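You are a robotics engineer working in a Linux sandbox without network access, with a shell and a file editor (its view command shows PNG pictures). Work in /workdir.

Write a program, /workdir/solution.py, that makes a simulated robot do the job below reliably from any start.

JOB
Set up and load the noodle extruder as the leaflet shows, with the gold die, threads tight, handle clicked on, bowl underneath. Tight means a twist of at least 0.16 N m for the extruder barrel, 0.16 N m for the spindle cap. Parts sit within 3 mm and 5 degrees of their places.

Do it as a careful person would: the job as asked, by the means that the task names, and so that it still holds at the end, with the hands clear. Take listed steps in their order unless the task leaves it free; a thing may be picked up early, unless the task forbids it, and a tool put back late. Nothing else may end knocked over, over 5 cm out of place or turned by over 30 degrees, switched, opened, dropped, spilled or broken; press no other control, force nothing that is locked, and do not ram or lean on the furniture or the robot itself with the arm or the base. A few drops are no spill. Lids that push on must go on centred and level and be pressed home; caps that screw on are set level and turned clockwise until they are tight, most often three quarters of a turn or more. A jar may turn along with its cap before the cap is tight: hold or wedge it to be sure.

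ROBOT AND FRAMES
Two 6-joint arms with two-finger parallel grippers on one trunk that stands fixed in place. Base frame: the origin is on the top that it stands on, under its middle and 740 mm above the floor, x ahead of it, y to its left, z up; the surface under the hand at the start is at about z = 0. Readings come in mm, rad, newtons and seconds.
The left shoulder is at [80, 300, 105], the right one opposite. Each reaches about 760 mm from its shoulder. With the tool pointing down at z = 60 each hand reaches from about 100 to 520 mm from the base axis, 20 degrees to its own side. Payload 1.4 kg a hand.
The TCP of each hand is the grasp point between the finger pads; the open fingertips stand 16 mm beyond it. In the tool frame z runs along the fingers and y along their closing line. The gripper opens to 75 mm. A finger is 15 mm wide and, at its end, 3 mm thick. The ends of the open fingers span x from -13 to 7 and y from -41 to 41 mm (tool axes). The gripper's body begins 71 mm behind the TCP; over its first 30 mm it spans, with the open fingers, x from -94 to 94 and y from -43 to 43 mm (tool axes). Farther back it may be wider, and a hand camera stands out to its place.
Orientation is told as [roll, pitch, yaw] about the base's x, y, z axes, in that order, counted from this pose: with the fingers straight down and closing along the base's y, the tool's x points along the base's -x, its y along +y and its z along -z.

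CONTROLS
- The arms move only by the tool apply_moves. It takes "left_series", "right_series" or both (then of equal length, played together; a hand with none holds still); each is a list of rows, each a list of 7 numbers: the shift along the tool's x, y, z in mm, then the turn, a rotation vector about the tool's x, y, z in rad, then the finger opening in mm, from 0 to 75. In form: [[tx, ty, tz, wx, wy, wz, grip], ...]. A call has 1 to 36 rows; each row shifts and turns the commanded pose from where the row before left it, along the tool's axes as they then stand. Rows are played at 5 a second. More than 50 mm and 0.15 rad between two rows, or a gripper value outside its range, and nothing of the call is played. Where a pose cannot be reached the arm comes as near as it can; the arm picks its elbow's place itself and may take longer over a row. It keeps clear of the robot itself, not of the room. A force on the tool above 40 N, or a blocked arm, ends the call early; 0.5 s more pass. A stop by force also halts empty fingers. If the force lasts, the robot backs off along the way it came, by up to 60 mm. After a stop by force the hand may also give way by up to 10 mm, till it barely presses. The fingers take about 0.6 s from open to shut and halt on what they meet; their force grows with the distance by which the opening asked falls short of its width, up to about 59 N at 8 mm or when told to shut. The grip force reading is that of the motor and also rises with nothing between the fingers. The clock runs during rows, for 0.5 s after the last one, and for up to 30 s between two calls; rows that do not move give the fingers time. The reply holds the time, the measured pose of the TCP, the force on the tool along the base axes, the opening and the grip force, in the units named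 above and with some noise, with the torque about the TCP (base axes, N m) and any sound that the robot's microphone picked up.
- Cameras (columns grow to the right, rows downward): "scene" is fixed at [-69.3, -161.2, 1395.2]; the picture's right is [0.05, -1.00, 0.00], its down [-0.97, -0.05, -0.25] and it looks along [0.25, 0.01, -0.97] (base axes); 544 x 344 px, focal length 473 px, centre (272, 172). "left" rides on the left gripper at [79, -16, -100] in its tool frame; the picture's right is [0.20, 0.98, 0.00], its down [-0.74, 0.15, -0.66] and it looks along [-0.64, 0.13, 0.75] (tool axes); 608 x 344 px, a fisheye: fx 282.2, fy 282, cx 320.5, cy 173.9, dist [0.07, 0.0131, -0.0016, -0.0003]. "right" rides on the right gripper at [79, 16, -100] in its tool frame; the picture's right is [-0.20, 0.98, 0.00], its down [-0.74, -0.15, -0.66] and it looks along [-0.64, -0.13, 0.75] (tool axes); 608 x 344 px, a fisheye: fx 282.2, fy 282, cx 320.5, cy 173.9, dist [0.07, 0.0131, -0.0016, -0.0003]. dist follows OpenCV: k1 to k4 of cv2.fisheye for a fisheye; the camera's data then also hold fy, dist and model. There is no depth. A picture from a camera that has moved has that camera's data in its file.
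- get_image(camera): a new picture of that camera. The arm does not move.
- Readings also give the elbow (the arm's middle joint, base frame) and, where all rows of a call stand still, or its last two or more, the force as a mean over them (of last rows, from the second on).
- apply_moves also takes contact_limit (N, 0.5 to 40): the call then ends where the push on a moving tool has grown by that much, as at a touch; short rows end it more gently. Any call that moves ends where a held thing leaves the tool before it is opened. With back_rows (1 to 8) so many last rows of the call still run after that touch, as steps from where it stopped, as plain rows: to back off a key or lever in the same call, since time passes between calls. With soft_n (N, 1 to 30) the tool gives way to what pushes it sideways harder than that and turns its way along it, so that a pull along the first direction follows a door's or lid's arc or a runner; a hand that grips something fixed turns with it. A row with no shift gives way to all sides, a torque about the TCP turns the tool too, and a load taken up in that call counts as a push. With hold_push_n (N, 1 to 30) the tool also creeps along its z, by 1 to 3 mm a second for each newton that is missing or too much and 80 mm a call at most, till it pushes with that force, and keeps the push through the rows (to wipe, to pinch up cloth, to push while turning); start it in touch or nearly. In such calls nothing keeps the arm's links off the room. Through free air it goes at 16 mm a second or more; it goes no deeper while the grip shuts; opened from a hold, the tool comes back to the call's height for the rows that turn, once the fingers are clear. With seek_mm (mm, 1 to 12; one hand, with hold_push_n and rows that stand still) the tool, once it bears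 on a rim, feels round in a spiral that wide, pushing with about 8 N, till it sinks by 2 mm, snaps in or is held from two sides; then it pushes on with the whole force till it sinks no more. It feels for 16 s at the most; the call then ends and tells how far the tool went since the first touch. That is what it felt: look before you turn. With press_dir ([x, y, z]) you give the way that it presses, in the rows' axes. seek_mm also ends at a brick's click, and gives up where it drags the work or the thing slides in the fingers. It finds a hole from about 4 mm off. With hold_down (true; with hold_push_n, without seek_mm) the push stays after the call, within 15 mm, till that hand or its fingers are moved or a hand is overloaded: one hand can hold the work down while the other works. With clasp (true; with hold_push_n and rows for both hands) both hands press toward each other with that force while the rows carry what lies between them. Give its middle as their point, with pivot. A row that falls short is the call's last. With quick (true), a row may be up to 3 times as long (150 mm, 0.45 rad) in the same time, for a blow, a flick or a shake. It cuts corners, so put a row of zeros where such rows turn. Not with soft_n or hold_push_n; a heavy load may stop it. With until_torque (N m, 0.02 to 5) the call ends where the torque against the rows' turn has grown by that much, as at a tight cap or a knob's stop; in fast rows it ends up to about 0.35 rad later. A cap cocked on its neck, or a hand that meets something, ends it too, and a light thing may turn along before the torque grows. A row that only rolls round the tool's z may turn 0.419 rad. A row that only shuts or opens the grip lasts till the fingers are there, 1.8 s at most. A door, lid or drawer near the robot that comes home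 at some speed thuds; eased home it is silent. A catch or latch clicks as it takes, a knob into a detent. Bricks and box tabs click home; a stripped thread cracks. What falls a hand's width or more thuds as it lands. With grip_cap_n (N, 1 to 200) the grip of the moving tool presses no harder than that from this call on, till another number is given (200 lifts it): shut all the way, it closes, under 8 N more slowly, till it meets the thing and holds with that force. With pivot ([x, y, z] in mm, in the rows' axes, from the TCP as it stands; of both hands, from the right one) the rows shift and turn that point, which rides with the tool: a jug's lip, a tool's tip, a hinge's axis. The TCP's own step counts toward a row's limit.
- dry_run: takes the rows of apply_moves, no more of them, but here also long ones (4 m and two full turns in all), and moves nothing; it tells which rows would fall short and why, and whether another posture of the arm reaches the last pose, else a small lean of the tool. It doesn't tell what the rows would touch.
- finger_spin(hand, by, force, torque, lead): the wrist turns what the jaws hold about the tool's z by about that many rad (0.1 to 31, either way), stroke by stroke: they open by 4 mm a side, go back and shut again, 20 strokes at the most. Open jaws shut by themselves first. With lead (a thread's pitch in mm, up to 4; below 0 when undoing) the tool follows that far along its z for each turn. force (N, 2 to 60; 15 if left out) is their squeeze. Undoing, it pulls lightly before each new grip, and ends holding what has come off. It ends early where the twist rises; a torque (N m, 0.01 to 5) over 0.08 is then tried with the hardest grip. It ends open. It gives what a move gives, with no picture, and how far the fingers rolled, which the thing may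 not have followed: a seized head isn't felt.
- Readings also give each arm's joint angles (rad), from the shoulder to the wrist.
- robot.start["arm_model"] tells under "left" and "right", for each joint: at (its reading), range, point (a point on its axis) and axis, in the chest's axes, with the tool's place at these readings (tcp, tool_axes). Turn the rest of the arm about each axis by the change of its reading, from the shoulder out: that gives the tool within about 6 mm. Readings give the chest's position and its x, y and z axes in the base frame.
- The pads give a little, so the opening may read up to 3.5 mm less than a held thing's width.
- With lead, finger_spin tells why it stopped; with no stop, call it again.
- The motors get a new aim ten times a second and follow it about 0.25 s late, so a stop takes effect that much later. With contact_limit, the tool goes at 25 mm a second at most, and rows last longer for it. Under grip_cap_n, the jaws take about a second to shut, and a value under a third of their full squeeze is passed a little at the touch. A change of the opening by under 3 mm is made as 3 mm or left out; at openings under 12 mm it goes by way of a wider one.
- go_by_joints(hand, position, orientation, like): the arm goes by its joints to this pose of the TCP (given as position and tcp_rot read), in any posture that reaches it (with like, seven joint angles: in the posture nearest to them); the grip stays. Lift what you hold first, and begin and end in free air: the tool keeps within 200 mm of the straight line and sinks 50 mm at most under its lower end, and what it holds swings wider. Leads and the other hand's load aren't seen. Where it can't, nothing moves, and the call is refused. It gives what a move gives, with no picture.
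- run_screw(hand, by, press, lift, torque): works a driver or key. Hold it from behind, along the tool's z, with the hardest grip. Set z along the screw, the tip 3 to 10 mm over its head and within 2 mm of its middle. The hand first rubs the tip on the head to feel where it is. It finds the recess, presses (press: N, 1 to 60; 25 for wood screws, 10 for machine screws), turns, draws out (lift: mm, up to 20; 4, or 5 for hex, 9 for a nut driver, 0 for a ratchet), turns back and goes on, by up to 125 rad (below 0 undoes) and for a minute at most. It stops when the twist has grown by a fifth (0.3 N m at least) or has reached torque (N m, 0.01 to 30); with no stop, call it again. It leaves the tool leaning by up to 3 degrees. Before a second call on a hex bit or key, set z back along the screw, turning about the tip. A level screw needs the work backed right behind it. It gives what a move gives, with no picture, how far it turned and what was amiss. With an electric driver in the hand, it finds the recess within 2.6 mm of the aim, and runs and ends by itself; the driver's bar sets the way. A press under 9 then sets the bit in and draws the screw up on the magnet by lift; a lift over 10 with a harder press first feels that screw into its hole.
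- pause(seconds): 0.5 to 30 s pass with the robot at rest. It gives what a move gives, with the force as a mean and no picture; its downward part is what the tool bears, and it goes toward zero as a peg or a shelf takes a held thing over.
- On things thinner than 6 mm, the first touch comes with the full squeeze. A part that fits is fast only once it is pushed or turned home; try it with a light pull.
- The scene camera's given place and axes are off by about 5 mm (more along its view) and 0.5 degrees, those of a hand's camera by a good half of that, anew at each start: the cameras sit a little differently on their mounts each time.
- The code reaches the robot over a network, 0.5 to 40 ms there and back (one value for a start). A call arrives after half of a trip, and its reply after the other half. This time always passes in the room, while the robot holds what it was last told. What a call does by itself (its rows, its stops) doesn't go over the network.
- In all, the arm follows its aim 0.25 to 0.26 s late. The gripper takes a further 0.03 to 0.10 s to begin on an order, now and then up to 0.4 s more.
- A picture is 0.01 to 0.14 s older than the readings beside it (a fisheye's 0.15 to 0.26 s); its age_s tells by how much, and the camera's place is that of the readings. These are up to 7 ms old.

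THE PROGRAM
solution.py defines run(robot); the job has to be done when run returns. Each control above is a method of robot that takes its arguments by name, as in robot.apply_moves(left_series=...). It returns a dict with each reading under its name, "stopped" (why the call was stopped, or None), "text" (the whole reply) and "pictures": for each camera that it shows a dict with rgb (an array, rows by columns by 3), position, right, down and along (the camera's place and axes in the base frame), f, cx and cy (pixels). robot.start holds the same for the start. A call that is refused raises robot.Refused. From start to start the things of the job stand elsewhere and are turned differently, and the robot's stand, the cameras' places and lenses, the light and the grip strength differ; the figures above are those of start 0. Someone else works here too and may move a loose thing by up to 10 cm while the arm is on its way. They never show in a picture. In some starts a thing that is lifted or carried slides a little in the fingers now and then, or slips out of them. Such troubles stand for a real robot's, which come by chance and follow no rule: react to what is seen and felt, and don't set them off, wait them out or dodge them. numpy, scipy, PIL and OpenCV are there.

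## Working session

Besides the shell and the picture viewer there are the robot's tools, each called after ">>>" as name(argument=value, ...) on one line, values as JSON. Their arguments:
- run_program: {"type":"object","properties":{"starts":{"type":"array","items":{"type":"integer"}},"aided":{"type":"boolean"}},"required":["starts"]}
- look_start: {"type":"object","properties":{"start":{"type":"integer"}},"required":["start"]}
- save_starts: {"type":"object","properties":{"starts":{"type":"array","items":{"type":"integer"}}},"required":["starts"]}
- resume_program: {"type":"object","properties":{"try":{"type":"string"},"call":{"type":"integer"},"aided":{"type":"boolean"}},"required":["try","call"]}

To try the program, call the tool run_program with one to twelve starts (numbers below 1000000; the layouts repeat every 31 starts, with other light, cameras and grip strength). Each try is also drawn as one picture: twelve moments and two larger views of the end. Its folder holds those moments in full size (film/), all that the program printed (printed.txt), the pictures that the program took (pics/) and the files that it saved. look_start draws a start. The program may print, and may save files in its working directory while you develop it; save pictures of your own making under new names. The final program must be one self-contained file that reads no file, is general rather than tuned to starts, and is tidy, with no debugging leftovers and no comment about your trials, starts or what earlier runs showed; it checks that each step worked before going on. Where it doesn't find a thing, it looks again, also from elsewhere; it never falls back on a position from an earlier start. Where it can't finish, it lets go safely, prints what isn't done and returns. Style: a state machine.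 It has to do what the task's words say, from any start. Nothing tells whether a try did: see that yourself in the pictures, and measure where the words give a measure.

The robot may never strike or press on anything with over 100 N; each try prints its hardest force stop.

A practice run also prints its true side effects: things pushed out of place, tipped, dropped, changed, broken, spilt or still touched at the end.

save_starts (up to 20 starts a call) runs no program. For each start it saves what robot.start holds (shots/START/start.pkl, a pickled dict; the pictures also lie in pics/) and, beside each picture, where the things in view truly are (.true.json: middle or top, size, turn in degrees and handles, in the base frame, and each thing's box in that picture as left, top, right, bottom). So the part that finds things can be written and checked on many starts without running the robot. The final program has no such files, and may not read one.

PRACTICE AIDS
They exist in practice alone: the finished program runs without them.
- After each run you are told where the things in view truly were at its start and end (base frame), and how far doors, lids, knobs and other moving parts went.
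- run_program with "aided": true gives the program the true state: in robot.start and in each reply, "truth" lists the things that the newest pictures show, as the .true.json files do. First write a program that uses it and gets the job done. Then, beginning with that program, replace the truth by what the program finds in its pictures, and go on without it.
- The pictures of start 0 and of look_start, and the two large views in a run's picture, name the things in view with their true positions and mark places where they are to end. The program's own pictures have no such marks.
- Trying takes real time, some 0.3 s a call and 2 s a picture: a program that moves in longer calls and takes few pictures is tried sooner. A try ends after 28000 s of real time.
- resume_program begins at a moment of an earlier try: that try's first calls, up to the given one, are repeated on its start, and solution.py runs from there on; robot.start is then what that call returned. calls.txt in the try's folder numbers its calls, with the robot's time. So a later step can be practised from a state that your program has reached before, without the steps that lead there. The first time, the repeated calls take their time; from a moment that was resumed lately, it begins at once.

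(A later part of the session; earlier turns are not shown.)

```bash
cd /workdir; cat src/30_kinematics.py src/40_calibration.py
```

```text
# ---------------------------------------------------------------- kinematics

SIDES = {"left": 1.0, "right": -1.0}
DOWN = turn(Y, np.pi)
TOOL = DOWN @ shift([44, 0, 166.3])
LOWEST = np.array([-2.58, -1.536, 0.5, -1.536, -1.536, -2.059])
HIGHEST = np.array([2.58, 2.059, 3.054, 1.536, 1.536, 2.059])
STIFFNESS = np.array([80, 80, 80, 10, 10, 10.0])  # N m / rad
JOINT_AXES = np.array([Z, Y, Y, Y, X, Z])
# Balls that cover the links: place along the chain of joints, and radius.
LINK_BALLS = np.array([(1.4, 40), (1.7, 40), (2, 50), (2.2, 50), (2.4, 45), (2.6, 42), (2.8, 38), (3, 38), (4, 36)])


def link_frames(side, q):
    """The frames of the six joints and of the tool, stacked along axis -3."""
    offsets = [[60, 300 * side, 105], [20, 0, 0], [0, 0, 264], [245, 0, 60], [0, 0, -74], [0, 0, 0]]
    steps = shift(offsets) @ turn(JOINT_AXES, q - np.array([0, 0, 90, 90, 0, 0]) * DEG)
    frames = list(itertools.accumulate(np.moveaxis(steps, -3, 0), np.matmul))
    return np.stack(frames + [frames[-1] @ TOOL], -3)


def forward(side, q):
    return link_frames(side, q)[..., -1, :, :]


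def backward(side, pose):
    """The joint angles for a tool pose; NaN where it is too far away."""
    hand = pose @ inverse(TOOL)
    wrist = hand[..., :3, 3] - [60, 300 * side, 105]
    yaw = heading_of(wrist)
    local = turn(Z, -yaw) @ hand
    pitch = np.arctan2(local[..., 0, 2], local[..., 2, 2])
    sway = -np.arcsin(np.clip(local[..., 1, 2], -1, 1))
    roll = np.arctan2(local[..., 1, 0], local[..., 1, 1])
    out = norm(wrist[..., :2]) - 20 + 74 * np.sin(pitch)
    up = wrist[..., 2] + 74 * np.cos(pitch)
    forearm = np.hypot(245, 60)
    with np.errstate(invalid="ignore"):
        bend = np.arccos((out ** 2 + up ** 2 - 264 ** 2 - forearm ** 2) / (2 * 264 * forearm))
    lift = np.arctan2(out, up) - np.arctan2(forearm * np.sin(bend), 264 + forearm * np.cos(bend))
    elbow = bend + np.arctan2(60, 245)
    return np.stack([yaw, lift, elbow, (pitch - lift - elbow) % (2 * np.pi) - np.pi, sway, roll], -1)


def joint_room(q):
    """How far the joints are from their nearest limit."""
    return np.nan_to_num(np.minimum(q - LOWEST, HIGHEST - q).min(-1), nan=-1)


def joint_axes(frames):
    """Directions of the joints' axes, and a point on each."""
    return (frames[..., :6, :3, :3] @ JOINT_AXES[..., None])[..., 0], frames[..., :6, :3, 3]


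def joint_torques(frames, point, force):
    """The torques (N m) that a force at a point puts on the joints."""
    axes, origins = joint_axes(frames)
    return (np.cross(point[..., None, :] - origins, np.asarray(force)[..., None, :]) * axes).sum(-1) / 1000


def gravity_torques(frames):
    origins = np.moveaxis(frames[..., :3, 3], -2, 0)
    hand = origins[6] + frames[..., 6, :3, :3] @ np.array([-30, 0, -90])
    masses = [(1.4, (origins[1] + origins[2]) / 2), (1.0, (origins[2] + origins[3]) / 2),
              (0.45, (origins[3] + origins[4]) / 2), (0.35, origins[4]), (0.8, hand)]
    return sum(joint_torques(frames, centre, -9.81 * mass * Z) * (np.arange(6) <= link)
               for link, (mass, centre) in enumerate(masses, 1))


def camera_mount(side):
    """The hand camera's nominal pose in the tool frame."""
    right, along = np.array([0.2025 * side, 0.9793, 0]), np.array([-0.643, 0.1335 * side, 0.7541])
    mount = shift([79, -16 * side, -100.2])
    mount[:3, :3] = Rotation.from_matrix(np.c_[right, np.cross(along, right), along]).as_matrix()
    return mount


def hand_balls(side, opening):
    """Balls (x, y, z, radius) in the tool frame that cover the gripper."""
    finger = np.array([(4, 1.5, 14, 2), (-3, 1.5, 14, 2), (3, 2.5, 7, 3), (-8, 2.5, 7, 3), (2, 3, 0, 4),
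                       (-14, 3, 0, 4), (1, 4, -8, 5), (-20, 4, -8, 5), (0, 6, -17, 7), (-28, 5, -17, 6),
                       (-1, 8, -27, 8), (-37, 7, -27, 7), (-4, 11, -38, 11), (-30, 11, -40, 11),
                       (-55, 11, -46, 11), (-85, 12, -55, 13), (-5, 12, -54, 13)]) + [0, opening / 2, 0, 0]
    body = [(x, y, -82, 15) for x in (-82, -44, -6) for y in (-30, 0, 30)]
    body += [(-44, 0, z, 31) for z in (-105, -135, -165)]
    body += [(88, -18 * side, -110, 22), (45, -9 * side, -120, 14), (10, 0, -122, 14)]
    return np.vstack([finger, finger * [1, -1, 1, 1], body])


def hand_solids(opening, margin):
    """Convex pieces in the tool frame that hide things from the hand's camera."""
    tip = [(6.6, 0, 16), (6.6, 2.8, 16), (-4, 0, 16), (-4, 2.8, 16)]
    waist = [(6.6, 0, -11), (6.6, 7.3, -11), (-28, 0, -11), (-28, 7.3, -11)]
    root = [(6.6, 0, -48), (6.6, 23, -48), (-60, 0, -48), (-60, 23, -48)]
    slide = [(x, y, z) for x in (6.6, -97) for y in (0, 24) for z in (-48, -72)]
    pieces = [np.array(piece) + [0, opening / 2, 0] for piece in (tip + waist, waist + root, slide)]
    body = list(itertools.product((-94, 12), (-43, 43), (-101, -69)))
    return [Convex(piece * [1, s, 1], margin) for piece in pieces for s in (1, -1)] + [Convex(body, margin)]


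def joint_distance(a, b):
    """Roughly how far the hand moves between two sets of joint angles."""
    return norm((a - b) * [400, 350, 350, 260, 230, 220])
# --------------------------------------------------- cameras and calibration

class Model:
    """Where an arm's tool and camera truly are at given joint readings.

    The rows of `values` are: joint offsets, bending per N m, play taken up by
    gravity, play taken up by the last move, and the error of the camera's mount.
    """
    USUAL = np.array([[0, 0.6, 0.3, 0, 0, 0], [0, 0.04, 0.05, 0.19, 0.2, 0], [0, 0, 0, 0.14, 0.19, 0],
                      [-0.11, 0, 0, 0, -0.05, -0.06], [0] * 6]) * DEG
    SPREAD = np.array([[1.5, 0.6, 0.5, 3.5, 2, 3], [1e-3, 0.02, 0.04, 0.07, 0.08, 0.05],
                       [1e-3, 1e-3, 1e-3, 0.05, 0.05, 0.03], [0.04, 1e-3, 1e-3, 0.03, 0.03, 0.03],
                       [2.5 / DEG, 2.5 / DEG, 3.5 / DEG, 0.3, 0.3, 0.3]]) * DEG

    def __init__(self, side):
        self.side, self.table_tint = side, np.zeros(3)
        self.set_values(self.USUAL)

    def set_values(self, values):
        self.values = values
        self.mount = camera_mount(self.side) @ shift(values[4, :3]) @ spin(values[4, 3:])

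    def terms(self, q, way=0):
        load = gravity_torques(link_frames(self.side, q + self.values[0]))
        return np.stack([np.ones_like(q), load - [0, 6, 5.5, 0, 0, 0], np.tanh(load / 0.08),
                         way * (np.abs(load) < 0.15)], -2)

    def bias(self, q, way=0):
        return (self.values[:4] * self.terms(q, way)).sum(-2)

    def frames(self, q, way=0):
        return link_frames(self.side, q + self.bias(q, way))

    def tool(self, q, way=0):
        return self.frames(q, way)[..., -1, :, :]

    def joints(self, pose):
        """The readings at which the tool truly is at the pose."""
        q = backward(self.side, pose)
        return q - self.bias(q - self.values[0])


class View:
    """A hand camera's picture and the state of its arm at the time."""

    def __init__(self, picture, model, q, way, opening):
        self.rgb = np.ascontiguousarray(picture["rgb"], np.uint8)
        self.focal = np.array([picture["f"], picture["fy"]])
        self.centre, self.bend = np.array([picture["cx"], picture["cy"]]), picture["dist"]
        self.size = np.array(self.rgb.shape[1::-1])
        self.model, self.q, self.way = model, q, way
        self.hand, self.grains = hand_solids(opening, 1.3), {}
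        self.place(model.tool(q, way))

    def place(self, tool):
        self.tool, self.camera = tool, tool @ self.model.mount
        self.eye = self.camera[:3, 3]

    def stretch(self, angle):
        return 1 + angle ** 2 * np.polyval(self.bend[::-1], angle ** 2)

    def project(self, points):
        local = (points - self.eye) @ self.camera[:3, :3]
        off_axis = norm(local[..., :2]) + 1e-9
        angle = np.minimum(np.arctan2(off_axis, local[..., 2]), 1.5)
        return self.centre + self.focal * local[..., :2] * (angle * self.stretch(angle) / off_axis)[..., None]

    def rays(self, pixels):
        """Unit directions in the camera's frame."""
        flat = (pixels - self.centre) / self.focal
        angle = norm(flat)
        for _ in range(8):
            angle = norm(flat) / self.stretch(angle)
        return np.c_[unit(flat) * np.sin(angle)[:, None], np.cos(angle)]

    def sample(self, image, points):
        """The values of an image of this view at the points; zero outside of it."""
        pixels = self.project(points)
        column, row = np.moveaxis(np.clip(pixels + 0.5, 0, self.size - 1).astype(int), -1, 0)
        values = image[row, column]
        values[((pixels < 0) | (pixels > self.size - 1)).any(-1)] = 0
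        return values

    def shows(self, points, blockers=()):
        """Which points lie in the picture, and not behind the hand or a blocker."""
        pixels = self.project(points)
        inside = ((pixels > 3) & (pixels < self.size - 4)).all(1) & (norm(pixels - self.centre) < 325)
        local = apply(inverse(self.tool), points)
        return inside & ~np.any([solid.hides(self.model.mount[:3, 3], local) for solid in self.hand]
                                + [other.hides(self.eye, points) for other in blockers], 0)

    def past(self, blockers, step=8):
        """The mask of the pixels that look past the hand and the blockers, down to the table."""
        grid = np.mgrid[step // 2:self.size[0]:step, step // 2:self.size[1]:step].T
        rays = self.rays(grid.reshape(-1, 2)) @ self.camera[:3, :3].T
        far = self.eye + rays * self.eye[2] / np.maximum(-rays[:, 2:], 0.2)
        return self.shows(far, blockers).reshape(grid.shape[:2]).astype(np.uint8).repeat(step, 0).repeat(step, 1)

    @cached_property
    def free(self):
        return self.past((), 4)

    @cached_property
    def lab(self):
        return cv2.cvtColor(self.rgb.astype(np.float32) / 255, cv2.COLOR_RGB2Lab) * np.float32([1, 1.5, 1.5])

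    @cached_property
    def tint(self):
        """Logarithms of red over green, blue over green, and green."""
        red, green, blue = cv2.split(np.log(cv2.GaussianBlur(self.rgb.astype(np.float32), (0, 0), 0.8) + 6))
        return np.dstack([red - green, blue - green, green])

    def grain(self, blur):
        """Nearby edges as complex numbers whose angle is twice that of their normal."""
        if blur not in self.grains:
            smooth = cv2.GaussianBlur(self.lab, (0, 0), 0.8)
            slope = cv2.Sobel(smooth, -1, 1, 0, scale=1 / 8) + 1j * cv2.Sobel(smooth, -1, 0, 1, scale=1 / 8)
            grain = (slope * slope).sum(-1)
            grain = ndimage.gaussian_filter(self.free * grain / (np.abs(grain) + 3), blur)
            self.grains[blur] = (grain / (np.abs(grain) + 0.8 / blur)).astype(np.complex64)
        return self.grains[blur]

    def features(self):
        """Rays and descriptors of the SIFT features beside the hand."""
        sift = cv2.SIFT_create(1200, contrastThreshold=0.012)
        keys, words = sift.detectAndCompute(cv2.cvtColor(self.rgb, cv2.COLOR_RGB2GRAY),
                                            cv2.erode(self.free, np.ones((17, 17))))
        if len(keys) < 2:
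            return np.tile(Z, (2, 1)), np.zeros((2, 128), np.float32)
        return self.rays(np.array([key.pt for key in keys]) - 0.25), np.sqrt(words / words.sum(1, keepdims=True))


def match_features(a, b):
    likeness = a @ b.T
    index, best = np.arange(len(a)), likeness.argmax(1)
    top, mutual = likeness[index, best], likeness.argmax(0)[best] == index
    likeness[index, best] = 0
    good = mutual & (top > 0.88) & (1 - top < 0.72 * (1 - likeness.max(1)))
    return index[good], best[good]


def agreeing(a, b):
    """Which pairs of rays fit one relative camera pose, whatever it is."""
    if len(a) >= 14:
        inliers = cv2.findEssentialMat(a[:, :2] / a[:, 2:], b[:, :2] / b[:, 2:], np.eye(3), cv2.USAC_FAST, 0.99, 0.005)[1]
        if inliers is not None and inliers.sum() >= 13:
            return inliers.ravel() > 0
    return False


def link_tracks(views, rays, matches, tolerance):
    """Chains the matches that fit the camera poses: view, track and ray of each sighting."""
    start = np.cumsum([0] + [len(r) for r in rays])
    links = [np.zeros((0, 2), int)]
    for (i, j), (a, b) in matches.items():
        ray_a, ray_b = rays[i][a] @ views[i].camera[:3, :3].T, rays[j][b] @ views[j].camera[:3, :3].T
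        base = unit(views[j].eye - views[i].eye)
        normal = unit(np.cross(base, ray_a))
        good = ((np.abs((normal * ray_b).sum(1)) < tolerance) & (ray_a @ base > ray_b @ base - tolerance)
                & ((np.cross(base, ray_b) * normal).sum(1) > 0))
        if tolerance > 0.05:
            good[good] = agreeing(rays[i][a[good]], rays[j][b[good]])
        if good.sum() >= 5:
            links.append(np.c_[a[good] + start[i], b[good] + start[j]])
    links = np.vstack(links)
    graph = sparse.coo_matrix((np.ones(len(links)), links.T), shape=(start[-1], start[-1]))
    track = connected_components(graph, directed=False)[1]
    view = np.repeat(np.arange(len(views)), np.diff(start))
    length = np.bincount(track)
    distinct = np.bincount(np.unique(track * len(views) + view) // len(views))
    kept = np.flatnonzero(((length > 1) & (length == distinct))[track])
    kept = kept[np.argsort(track[kept], kind="stable")]
    return view[kept], np.unique(track[kept], return_inverse=True)[1], np.vstack(rays)[kept]


def camera_twists(view, slack):
    """Places a view by its model; returns how its camera moves with the model's values and its joints."""
    model = view.model
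    frames = model.frames(view.q + slack, view.way)
    view.place(frames[-1])
    axes, origins = joint_axes(frames)
    joints = np.vstack([np.cross(origins, axes).T, axes.T])
    own, none = view.camera[:3, :3], np.zeros((3, 3))
    mount = np.block([[own, skew(view.eye) @ own], [none, own]])
    return np.hstack([joints * term for term in model.terms(view.q, view.way)] + [mount]), joints


def adjust_bundle(views, models, slack, sightings, scales, freedom):
    """Fits the arm models to feature tracks; returns the well-seen points.

    A point is held as a direction from its first camera and a nearness, so that
    far things help too. `slack` is each view's own small error in the joints.
    With little `freedom`, only the joint offsets are fitted.
    """
    view, track, ray = sightings
    count, tracks, shared = len(views), track.max() + 1, 30 * len(models)
    across = unit(np.cross(ray, Y))
    basis = np.stack([across, np.cross(ray, across)], 1) * views[0].focal[0]
    total = sparse.csr_matrix((np.ones(len(track)), (track, np.arange(len(track)))))
    anchor = np.searchsorted(track, np.arange(tracks))
    spread = np.r_[Model.SPREAD[0], freedom * Model.SPREAD[1:].ravel()]
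    prior = np.r_[np.tile(spread, len(models)), np.full(6 * count, 0.15 * DEG * freedom)] ** -2.0
    rows, direction = np.arange(len(track) + 1), None
    for scale in scales:
        twists = np.zeros((count, 6, len(prior)))
        for i, v in enumerate(views):
            at, own = 30 * models.index(v.model), shared + 6 * i
            twists[i, :, at:at + 30], twists[i, :, own:own + 6] = camera_twists(v, slack[i])
        twists = twists.reshape(6 * count, -1)
        cameras = np.array([v.camera for v in views])[view]
        eyes, plane = cameras[:, :3, 3], basis @ np.swapaxes(cameras[:, :3, :3], 1, 2)
        seen, offset = np.einsum("nij,nj->ni", cameras[:, :3, :3], ray), eyes[anchor][track] - eyes
        if direction is None:
            direction = seen[anchor]
            miss, gain = (np.einsum("nij,nj->ni", plane, v) for v in (direction[track], offset))
            nearness = np.clip(-(total @ (miss * gain).sum(1)) / (total @ norm(gain) ** 2 + 1e-9), 1e-4, 1 / 80)
        near = nearness[track, None]
        sight = direction[track] + near * offset
        miss = np.einsum("nij,nj->ni", plane, unit(sight))
        error = norm(miss)
        weight = (1 + (error / scale) ** 2) ** -0.75 / max(0.5, scale / 2) * ((sight * seen).sum(1) > 0)
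        slope = (plane - miss[..., None] * unit(sight)[:, None]) * (weight / norm(sight))[:, None, None]
        tangent = np.swapaxes(plane[anchor], 1, 2) / views[0].focal[0]
        by_point = np.concatenate([slope @ tangent[track], slope @ offset[..., None] / 1000], 2)
        by_camera = np.concatenate([-slope * near[..., None], slope @ skew(sight + near * eyes)], 2)
        blocks = (total @ (np.swapaxes(by_point, 1, 2) @ by_point).reshape(-1, 9)).reshape(-1, 3, 3)
        give = sparse.bsr_matrix((np.linalg.inv(blocks + 0.01 * np.eye(3)), rows[:tracks], rows[:tracks + 1]))
        by_point = sparse.bsr_matrix((by_point, track, rows)).tocsr()
        by_camera = sparse.bsr_matrix((by_camera, view, rows), shape=(2 * len(view), 6 * count)).tocsr()
        residual, coupling = (miss * weight[:, None]).ravel(), by_camera.T @ by_point
        normal = (by_camera.T @ by_camera - coupling @ give @ coupling.T).toarray()
        gradient = by_camera.T @ residual - coupling @ (give @ (by_point.T @ residual))
        state = np.concatenate([(m.values - m.USUAL).ravel() for m in models] + [slack.ravel()])
        step = -np.linalg.solve(twists.T @ normal @ twists + np.diag(prior), twists.T @ gradient + prior * state)
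        for model, change in zip(models, step[:shared].reshape(-1, 5, 6)):
            model.set_values(model.values + change)
        slack += step[shared:].reshape(-1, 6)
        moved = twists @ step
        change = -(give @ (by_point.T @ residual + coupling.T @ moved)).reshape(-1, 3)
        moved = moved.reshape(-1, 6)[view[anchor]]
        nearness = nearness + change[:, 2] / 1000
        direction = (direction + np.einsum("nij,nj->ni", tangent, change[:, :2])
                     - nearness[:, None] * (moved[:, :3] + np.cross(moved[:, 3:], eyes[anchor])))
        nearness, direction = np.clip(nearness / norm(direction), -1e-3, 1 / 60), unit(direction)
    parallax = nearness * np.maximum.reduceat(norm(np.cross(offset, direction[track])), anchor)
    good = (total @ (error > 1.0) == 0) & (parallax > 0.25)
    return (eyes[anchor] + direction / np.maximum(nearness, 1e-5)[:, None])[good], np.bincount(track)[good]


def calibrate(views, models):
    """Fits the arm models to the views; returns feature points and how often each was seen."""
    rays, words = zip(*(view.features() for view in views))
    matches = {(i, j): match_features(words[i], words[j]) for i, j in itertools.combinations(range(len(views)), 2)}
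    slack = np.zeros((len(views), 6))
    for tolerance, scales, freedom in ((0.25, (40, 30, 20, 12, 8, 5, 3), 0.03), (0.06, (8, 5, 4, 3, 3), 0.1),
                                       (0.025, (3, 2, 2, 1.5, 1.5), 0.6), (0.01, (1.5, 1, 1, 1, 1), 1)):
        sightings = link_tracks(views, rays, matches, tolerance)
        if len(sightings[0]) < 100:
            raise Setback("too few features to calibrate the arms")
        points, seen = adjust_bundle(views, models, slack, sightings, scales, freedom)
    for view, own in zip(views, slack):
        view.place(view.model.tool(view.q + own, view.way))
    return points, seen
```

```bash
cd /workdir; cat src/50_parts.py src/55_vision.py
```

```text
# --------------------------------------------------------------------- parts

@dataclass(eq=False)
class Part:
    """A thing's shapes in its own frame (z up when assembled), and where it is believed to be.

    A part that is mounted on another becomes one of its shapes.
    """
    name: str
    shapes: list
    colours: tuple
    centre: float         # height of the middle of its bulk
    radius: float         # of its bulk
    rests: tuple          # tilts (degrees) at which it may lie about
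    falls: tuple = ()     # further tilts at which it may end up
    mass: float = 0.0     # kg
    round: bool = True
    marks: list = field(default_factory=list)  # colours, height and radius of further patches to spot it by
    pose: np.ndarray = None

    @property
    def middle(self):
        return apply(self.pose, self.centre * Z)

    @property
    def corners(self):
        return apply(self.pose, np.vstack([shape.corners for shape in self.shapes]))

    def at(self, pose):
        return replace(self, pose=pose)

    def distance(self, points):
        local = apply(inverse(self.pose), points)
        return np.min([shape.distance(local) for shape in self.shapes], 0)

    def overlaps(self, other):
        return (other.distance(self.middle) < 0.6 * self.radius or other.distance(self.corners).min() < -12
                or other.round and norm(self.middle - other.middle) < 0.8 * (self.radius + other.radius))

    def hides(self, eye, points):
        back = inverse(self.pose)
        eye, points = apply(back, eye), apply(back, points)
        return np.any([shape.hides(eye, points) for shape in self.shapes], 0)

    def edges(self, eye, step):
        """Points and directions along the edges that can be seen from the eye."""
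        own_eye = apply(inverse(self.pose), eye)
        points, along = map(np.vstack, zip(*(shape.edges(own_eye, step) for shape in self.shapes)))
        seen = ~np.any([shape.hides(own_eye, points) for shape in self.shapes], 0)
        return apply(self.pose, points[seen]), along[seen] @ self.pose[:3, :3].T


def make_parts():
    die = [(0, 0), (21.2, 0), (21.8, 0.8), (21.8, 21.8), (20.8, 21.8), (20.8, 1.6), (0, 1.6)]
    stand = [Box([-80, -65, 0], [80, 55, 7.3], drawn=False), Box([-90, -75, 7.3], [90, 64.5, 15]),
             Lathe([(5.4, 15), (5.4, 76)], at=(70, 0, 0)), Lathe([(5.4, 15), (5.4, 76)], at=(-70, 0, 0)),
             Box([-80, -34, 76], [80, 34, 81.3]),
             Lathe([(26.3, 81.3), (26.3, 93), (22.9, 93), (22.9, 81.3), (17.8, 81.3)], (1, 2, 4))]
    barrel = [Lathe([(27.6, 15), (27.6, 0), (30, 0), (30, 15), (22.6, 15)], (1, 2, 3)),
              Lathe([(25, 15), (25, 78), (22.6, 78), (22.6, 15)], (1, 2))]
    cap = [Lathe([(0, 24.5), (25.9, 24.5), (25.9, 0), (28.7, 0), (28.7, 29.6), (0, 29.6)], (2, 3, 4)),
           Lathe([(10, 29.6), (10, 39.5), (0, 39.5)], (1,)),
           Lathe([(5.3, 39.5), (5.3, 81.5), (3.7, 81.5), (3.7, 91.8), (0, 91.8)], (3,))]
    dough = [Lathe([(0, 0), (16.5, 0), (19, 3.8), (19, 58.2), (16.5, 62), (0, 62)], (2, 3))]
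    piston = [Lathe([(0, 0), (21, 0), (22, 1), (22, 9.3), (0, 9.3)], (2, 3)),
              Lathe([(7.6, 9.3), (7.6, 23.6), (0, 23.6)], (1,))]
    handle = [Lathe([(0, 0.3), (11.7, 0.3), (11.7, 21.4), (0, 21.4)], (1, 2)),
              Box([10, -6.5, 7.5], [55, 6.5, 16.5]), Box([-55, -6.5, 7.5], [-10, 6.5, 16.5])]
    bowl = [Lathe([(0, 0), (22, 0), (31, 7), (38, 14), (42.5, 21), (45.8, 29), (50.2, 37.2), (47.4, 37.2), (37, 17), (0, 6)],
                  (6, 7))]
    metal, gold = ("steel", "white"), ("gold", "pale gold")
    return {part.name: part for part in (
        Part("stand", stand, ("brown",), 10, 60, (0,), round=False),
        Part("bowl", bowl, ("white",), 24, 36, (0, 13), (), 0.12),
        Part("handle", handle, ("red",), 12, 11, (0,), (90, 180), 0.03, round=False),
        Part("gold die", [Lathe(die, (2, 3, 5))], gold, 11, 17, (0, 15), (90, 180), 0.05),
        Part("slotted die", [Lathe(die, (2, 3))], metal, 11, 17, (0, 15)),
        Part("barrel", barrel, metal, 39, 25, (95,), (0, 180), 0.15),
        Part("dough", dough, ("dough",), 31, 18, (0, 90), (), 0.08),
        Part("piston", piston, ("white",), 7, 16, (0, 15), (90, 135), 0.02),
        Part("cap", cap, metal, 14, 22, (75, 92, 108), (0,), 0.15, marks=[(gold, 35, 9)]))}


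def fixture(name, shapes, pose=np.eye(4)):
    """A thing that is only in the way."""
    return Part(name, shapes, (), 0, 0, (), pose=pose)
# ---------------------------------------------------- finding and measuring

# Mean and spread of the tints, taken against that of the table in the same camera.
COLOURS = {"table": ((-0.01, 0, -0.1), (0.03, 0.03, 0.4)), "mat": ((-0.12, 0.32, -0.35), (0.08, 0.1, 0.4)),
           "wood": ((0.21, -0.22, -0.05), (0.04, 0.05, 0.25)), "shaded wood": ((0.3, -0.38, -0.5), (0.06, 0.09, 0.3)),
           "brown": ((0.37, -0.16, -0.55), (0.08, 0.07, 0.35)), "gold": ((0.42, -0.8, -0.95), (0.12, 0.25, 0.4)),
           "pale gold": ((0.29, -0.53, -0.55), (0.05, 0.07, 0.35)),
           "dough": ((0.16, -0.13, -0.15), (0.03, 0.04, 0.25)), "white": ((0.09, 0.04, 0.05), (0.025, 0.03, 0.2)),
           "steel": ((0.1, 0.01, -0.5), (0.04, 0.06, 0.5)), "red": ((0.8, -0.08, -0.7), (0.2, 0.12, 0.4))}
WORKSPACE = np.array([[0, -620], [530, 720]])
BOARD = 8.0
TRUNK = fixture("trunk", [Lathe([(0, 0), (65, 0), (65, 10), (20, 10), (20, 300)])] + [
    shape for y in (-300, 300) for shape in (Box([20, y - 105, 0], [105, y + 105, 10]),
                                             Lathe([(0, 0), (50, 0), (50, 150), (0, 150)], at=(60, y, 0)))])


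def learn_table_tint(model, views):
    ground = np.mgrid[150:450:10, 0:600:10, 0:1].reshape(3, -1).T * [1, model.side, 1]
    tints = np.vstack([v.sample(v.tint, ground[v.shows(ground)]) for v in views if v.model is model])
    model.table_tint = np.median(tints[(tints[:, 0] < -0.01) & (np.abs(tints[:, 1] + 0.05) < 0.15)], 0)


def colour_share(view, points, colours):
    """How likely the picture has one of the colours at each point."""
    tint = view.sample(view.tint, points) - view.model.table_tint
    odds = {name: (1 + norm((tint - mean) / spread) ** 2 / 6) ** -4.5 / np.prod(spread) ** 0.7
            for name, (mean, spread) in COLOURS.items()}
    return sum(odds[name] for name in colours) / sum(odds.values())


def visible_edges(view, part, blockers, spacing):
    """Edge points of the part that the view shows, their pixels and their normals in the picture."""
    points, along = part.edges(view.eye, spacing * norm(part.middle - view.eye) / view.focal[0])
    seen = view.shows(points, blockers)
    points, pixels = points[seen], view.project(points[seen])
    return points, pixels, unit(view.project(points + 0.1 * along[seen]) - pixels) @ [[0, 1], [-1, 0]]


def nearest_edges(view, pixels, normals, reach):
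    """How far along each normal the likeliest edge lies, and how clear it is (0 to 1)."""
    steps = np.arange(-int(2 * reach) - 3, int(2 * reach) + 4) / 2
    beside = np.array([-1.5, 0, 1.5])[:, None] * (normals @ [[0, 1], [-1, 0]])[:, None, None]
    grid = pixels[:, None, None] + steps[:, None, None] * normals[:, None, None] + beside
    colour = cv2.remap(view.lab, grid.astype(np.float32).reshape(len(pixels), -1, 2), None, cv2.INTER_CUBIC,
                       borderMode=cv2.BORDER_REPLICATE).reshape(len(pixels), len(steps), 3, 3)
    slope = norm((colour[:, 2:] - colour[:, :-2]).mean(2))
    crossing = norm(colour[:, 2:-2, 0] - colour[:, 2:-2, 2]) / 3
    before, here, after, steps = slope[:, :-2], slope[:, 1:-1], slope[:, 2:], steps[2:-2]
    clear = np.maximum(here - crossing, 0) * ((here >= before) & (here > after))
    best = np.arange(len(pixels)), (clear / (clear + 4) * np.exp(-0.5 * (steps / (0.6 * reach)) ** 2)).argmax(1)
    fraction = 0.25 * (before - after)[best] / np.minimum((before - 2 * here + after)[best], -1e-6)
    return steps[best[1]] + np.clip(fraction, -0.25, 0.25), clear[best] ** 2 / (clear[best] ** 2 + 6)


def misfit(pose, prior, point):
    """The shift of the point and the turn that lead from the prior to the pose."""
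    change = pose @ inverse(prior)
    return np.r_[apply(change, point) - point, rotvec(change)]


def fit_edges(parts, spreads, views, slacks, reaches, blockers=()):
    """Moves the parts, and the views within their slack, till their edges match the pictures.

    A spread is (mm, degrees), a slack is in mm. Returns for each part the share
    of its edge points that found an edge, and the number of these points.
    """
    starts = [part.pose for part in parts] + [view.tool for view in views]
    pivots = [part.middle for part in parts] + [view.eye for view in views]
    spreads = list(spreads) + [(slack + 1e-3, slack / 4 + 1e-3) for slack in slacks]
    prior = (np.repeat(np.array(spreads) * [1, DEG], 3, 1).ravel()) ** -2.0
    poses = list(starts)
    for reach in reaches:
        normal = np.diag(prior)
        gradient = -prior * np.concatenate([misfit(*each) for each in zip(poses, starts, pivots)])
        centres = [apply(pose @ inverse(start), pivot) for pose, start, pivot in zip(poses, starts, pivots)]
        hits, counts = np.zeros(len(parts)), np.zeros(len(parts))
        for (i, part), (j, view) in itertools.product(enumerate(parts), enumerate(views, len(parts))):
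            others = [other for other in parts if other is not part] + list(blockers)
            points, pixels, normals = visible_edges(view, part, others, 3 if reach < 4 else 4)
            if len(points) < 4:
                continue
            offset, clear = nearest_edges(view, pixels, normals, reach)
            rate = np.stack([((view.project(points + 0.1 * axis) - pixels) * normals).sum(1) * 10
                             for axis in np.eye(3)], 1)
            slope = np.c_[rate, np.cross(points - centres[i], rate), -rate, -np.cross(points - centres[j], rate)]
            weight = clear / (1 + (offset / (0.3 * reach)) ** 2) / max(1, reach / 2) ** 2
            index = np.r_[6 * i:6 * i + 6, 6 * j:6 * j + 6]
            normal[np.ix_(index, index)] += slope.T @ (slope * weight[:, None])
            gradient[index] += slope.T @ (weight * offset)
            hits[i] += (clear * np.exp(-(offset / 1.1) ** 2)).sum()
            counts[i] += len(points)
        steps = np.linalg.solve(normal, gradient).reshape(-1, 6)
        poses = [shift(step[:3]) @ about(centre, spin(step[3:])) @ pose
                 for step, centre, pose in zip(steps, centres, poses)]
        for part, pose in zip(parts, poses):
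            part.pose = pose
        for view, pose in zip(views, poses[len(parts):]):
            view.place(pose)
    return hits / (counts + 10), counts


def best_views(views, point, count, blockers=()):
    """The nearest views that show the surroundings of the point."""
    around = point + np.vstack([np.eye(3), -np.eye(3)]) * 15
    worth = np.array([view.shows(around, blockers).mean() / norm(point - view.eye) for view in views])
    return [views[i] for i in np.argsort(-worth)[:count] if worth[i] > max(0.3 * worth.max(), 5e-4)]


def resting_poses(part, tilts, headings=18):
    """Ways for the part to lie on a level top at z = 0, with its middle over the origin."""
    poses = []
    for tilt in tilts:
        lying = turn(Y, tilt * DEG) @ shift(-part.centre * Z)
        lying = shift(-part.at(lying).corners[:, 2].min() * Z) @ lying
        count = headings + 6 if not part.round else 1 if tilt % 180 == 0 else 6 if tilt < 30 else headings
        poses.extend(turn(Z, np.arange(count) * 2 * np.pi / count) @ lying)
    return np.array(poses)


def ground_grid(region, step):
    x, y = (np.arange(low, high, step) for low, high in region.T)
    return np.stack(np.meshgrid(x, y, [0.0], indexing="ij"), -1)[:, :, 0]


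def colour_votes(views, masks, points, colours):
    """For each point, the weight of the views that show one of the colours there, and that of all."""
    share, seen = np.zeros((2,) + points.shape[:-1])
    for view, mask in zip(views, masks):
        weight = view.sample(mask, points) * (300 / norm(points - view.eye)) ** 2
        share[weight > 0] += weight[weight > 0] * colour_share(view, points[weight > 0], colours)
        seen += weight
    return share, seen


def coloured_spots(part, views, masks, region, blockers):
    """Free places where the views agree on a patch of the colour and size of one on the part."""
    ground, spots = ground_grid(region, 7), []
    free = np.all([other.distance(ground + 18 * Z) > 10 for other in blockers], 0)
    for colours, centre, radius in [(part.colours, part.centre, part.radius)] + part.marks:
        heights = apply(resting_poses(part, part.rests), centre * Z[None])[:, 0, 2]
        contrast = np.zeros(ground.shape[:2])
        for height in {round(h / 12) * 12 for h in heights}:
            share, seen = colour_votes(views, masks, ground + (height + BOARD / 2) * Z, colours)
            inner, outer = (ndimage.gaussian_filter(share, s * radius / 7)
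                            / (ndimage.gaussian_filter(seen, s * radius / 7) + 0.3) for s in (0.5, 1.6))
            contrast = np.maximum(contrast, free * (inner - 0.8 * outer))
        peaks = (contrast == ndimage.maximum_filter(contrast, 5)) & (contrast > max(0.04, 0.15 * contrast.max()))
        spots.extend(ground[peaks][np.argsort(-contrast[peaks])[:5]])
    return spots


def line_up(part, pose, views, stride, blur):
    """Shifts the pose to where its edges line up best with the pictures; returns a score too."""
    span = np.arange(-4, 5) * stride
    offsets = np.array(list(itertools.product(span, span, (-BOARD / 2, BOARD / 2) if blur < 3 else (0,))))
    score, total = np.zeros(len(offsets)), 5
    for view in views:
        points, _, normals = visible_edges(view, part.at(pose), (), 7)
        score += (view.sample(view.grain(blur), points + offsets[:, None]) @ (normals @ [1, -1j]) ** 2).real
        total += len(points)
    return score.max() / total, shift(offsets[score.argmax()]) @ pose


def rough_poses(part, spot, views, breadth):
    """The likeliest ways for the part to rest near the spot, with their scores."""
    extent = max(norm(shape.corners - part.centre * Z).max() for shape in part.shapes)
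    coarse = []
    for tilt in part.rests:
        tried = [line_up(part, pose, views, extent / 8, 3 if extent < 45 else 5)
                 for pose in shift(spot + BOARD / 2 * Z) @ resting_poses(part, [tilt], 9 + 9 * breadth)]
        coarse += sorted(tried, key=first)[-breadth * max(2, 6 // len(part.rests)):]
    return [max((line_up(part, about(part.at(pose).middle, turn(Z, angle * DEG)) @ pose, views, 1 + extent / 40, 2)
                 for angle in (-7, -3.5, 0, 3.5, 7)), key=first) for _, pose in coarse]


def colour_match(part, views):
    inside = apply(part.pose, part.centre * Z + part.radius * 0.6 * np.vstack([np.eye(3), -np.eye(3)]) * [1, 1, 0.3])
    shares = np.concatenate([colour_share(view, inside[view.shows(inside)], part.colours) for view in views])
    return shares.sum() / (len(shares) + 1)


def search(part, views, masks, region, blockers, breadth):
    """Fitted guesses at the part's pose within the region, as (merit, part), the best first."""
    guesses, found = [], []
    for spot in coloured_spots(part, views, masks, region, blockers):
        near = best_views(views, spot + 25 * Z, 3 + breadth, blockers)
        guesses += [(score * (0.25 + colour_match(part.at(pose), near)), part.at(pose))
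                    for score, pose in rough_poses(part, spot, near, breadth)
                    if near and not any(map(part.at(pose).overlaps, blockers))]
    for _, guess in sorted(guesses, key=first, reverse=True)[:8 * breadth]:
        near = [copy(view) for view in best_views(views, guess.middle, 6, blockers)]
        if near:
            support = fit_edges([guess], [(8, 12)], near, [1.0] * len(near), (8, 6, 5, 4, 3, 2.5, 2, 2), blockers)[0][0]
            found.append((support * min(1, 0.4 + 1.5 * colour_match(guess, near)), guess))
    return sorted(found, key=first, reverse=True)


def identify(parts, views, region, blockers):
    """Finds the parts in the views, no two at one place; returns those that were not found.

    A second pass is broader and less strict, and also allows for parts that have toppled.
    """
    missing, blockers = list(parts), [*blockers, TRUNK]
    for least, breadth in ((0.52, 1), (0.4, 3)):
        masks = [view.past(blockers) for view in views if missing]
        guesses = [(merit, part, guess) for part in missing for merit, guess in search(
            replace(part, rests=part.rests + (breadth > 1) * part.falls), views, masks, region, blockers, breadth)]
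        for merit, part, guess in sorted(guesses, key=first, reverse=True):
            if part in missing and merit > least and not any(map(guess.overlaps, blockers)):
                part.pose = guess.pose
                missing.remove(part)
                blockers.append(part)
    return missing


def find_leaflet(points, random):
    """The slab under the slanted sheet of feature points behind the parts, if there is one."""
    points = points[((points > [300, -600, 40]) & (points < [750, 600, 400])).all(1)]
    if len(points) < 30:
        return []
    a, b, c = points[random.integers(len(points), size=(3, 200))]
    normals = unit(np.cross(b - a, c - a))
    inliers = (np.abs(((points[:, None] - a) * normals).sum(-1)) < 3) & (norm(normals) > 0.5)
    sheet = points[inliers[:, inliers.sum(0).argmax()]]
    normal = np.linalg.svd(sheet - sheet.mean(0), full_matrices=False)[2][2]
    normal = normal * -np.sign(normal[0])
    pose = shift(sheet.mean(0))
    pose[:3, :3] = np.c_[unit(np.cross(Z, normal)), unit(np.cross(normal, np.cross(Z, normal))), normal]
    low, high = np.percentile(apply(inverse(pose), sheet), (0.5, 99.5), axis=0)
    return [fixture("leaflet", [Box([low[0] - 30, low[1] - 100, -60], [high[0] + 30, high[1] + 30, 2])], pose)]
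```

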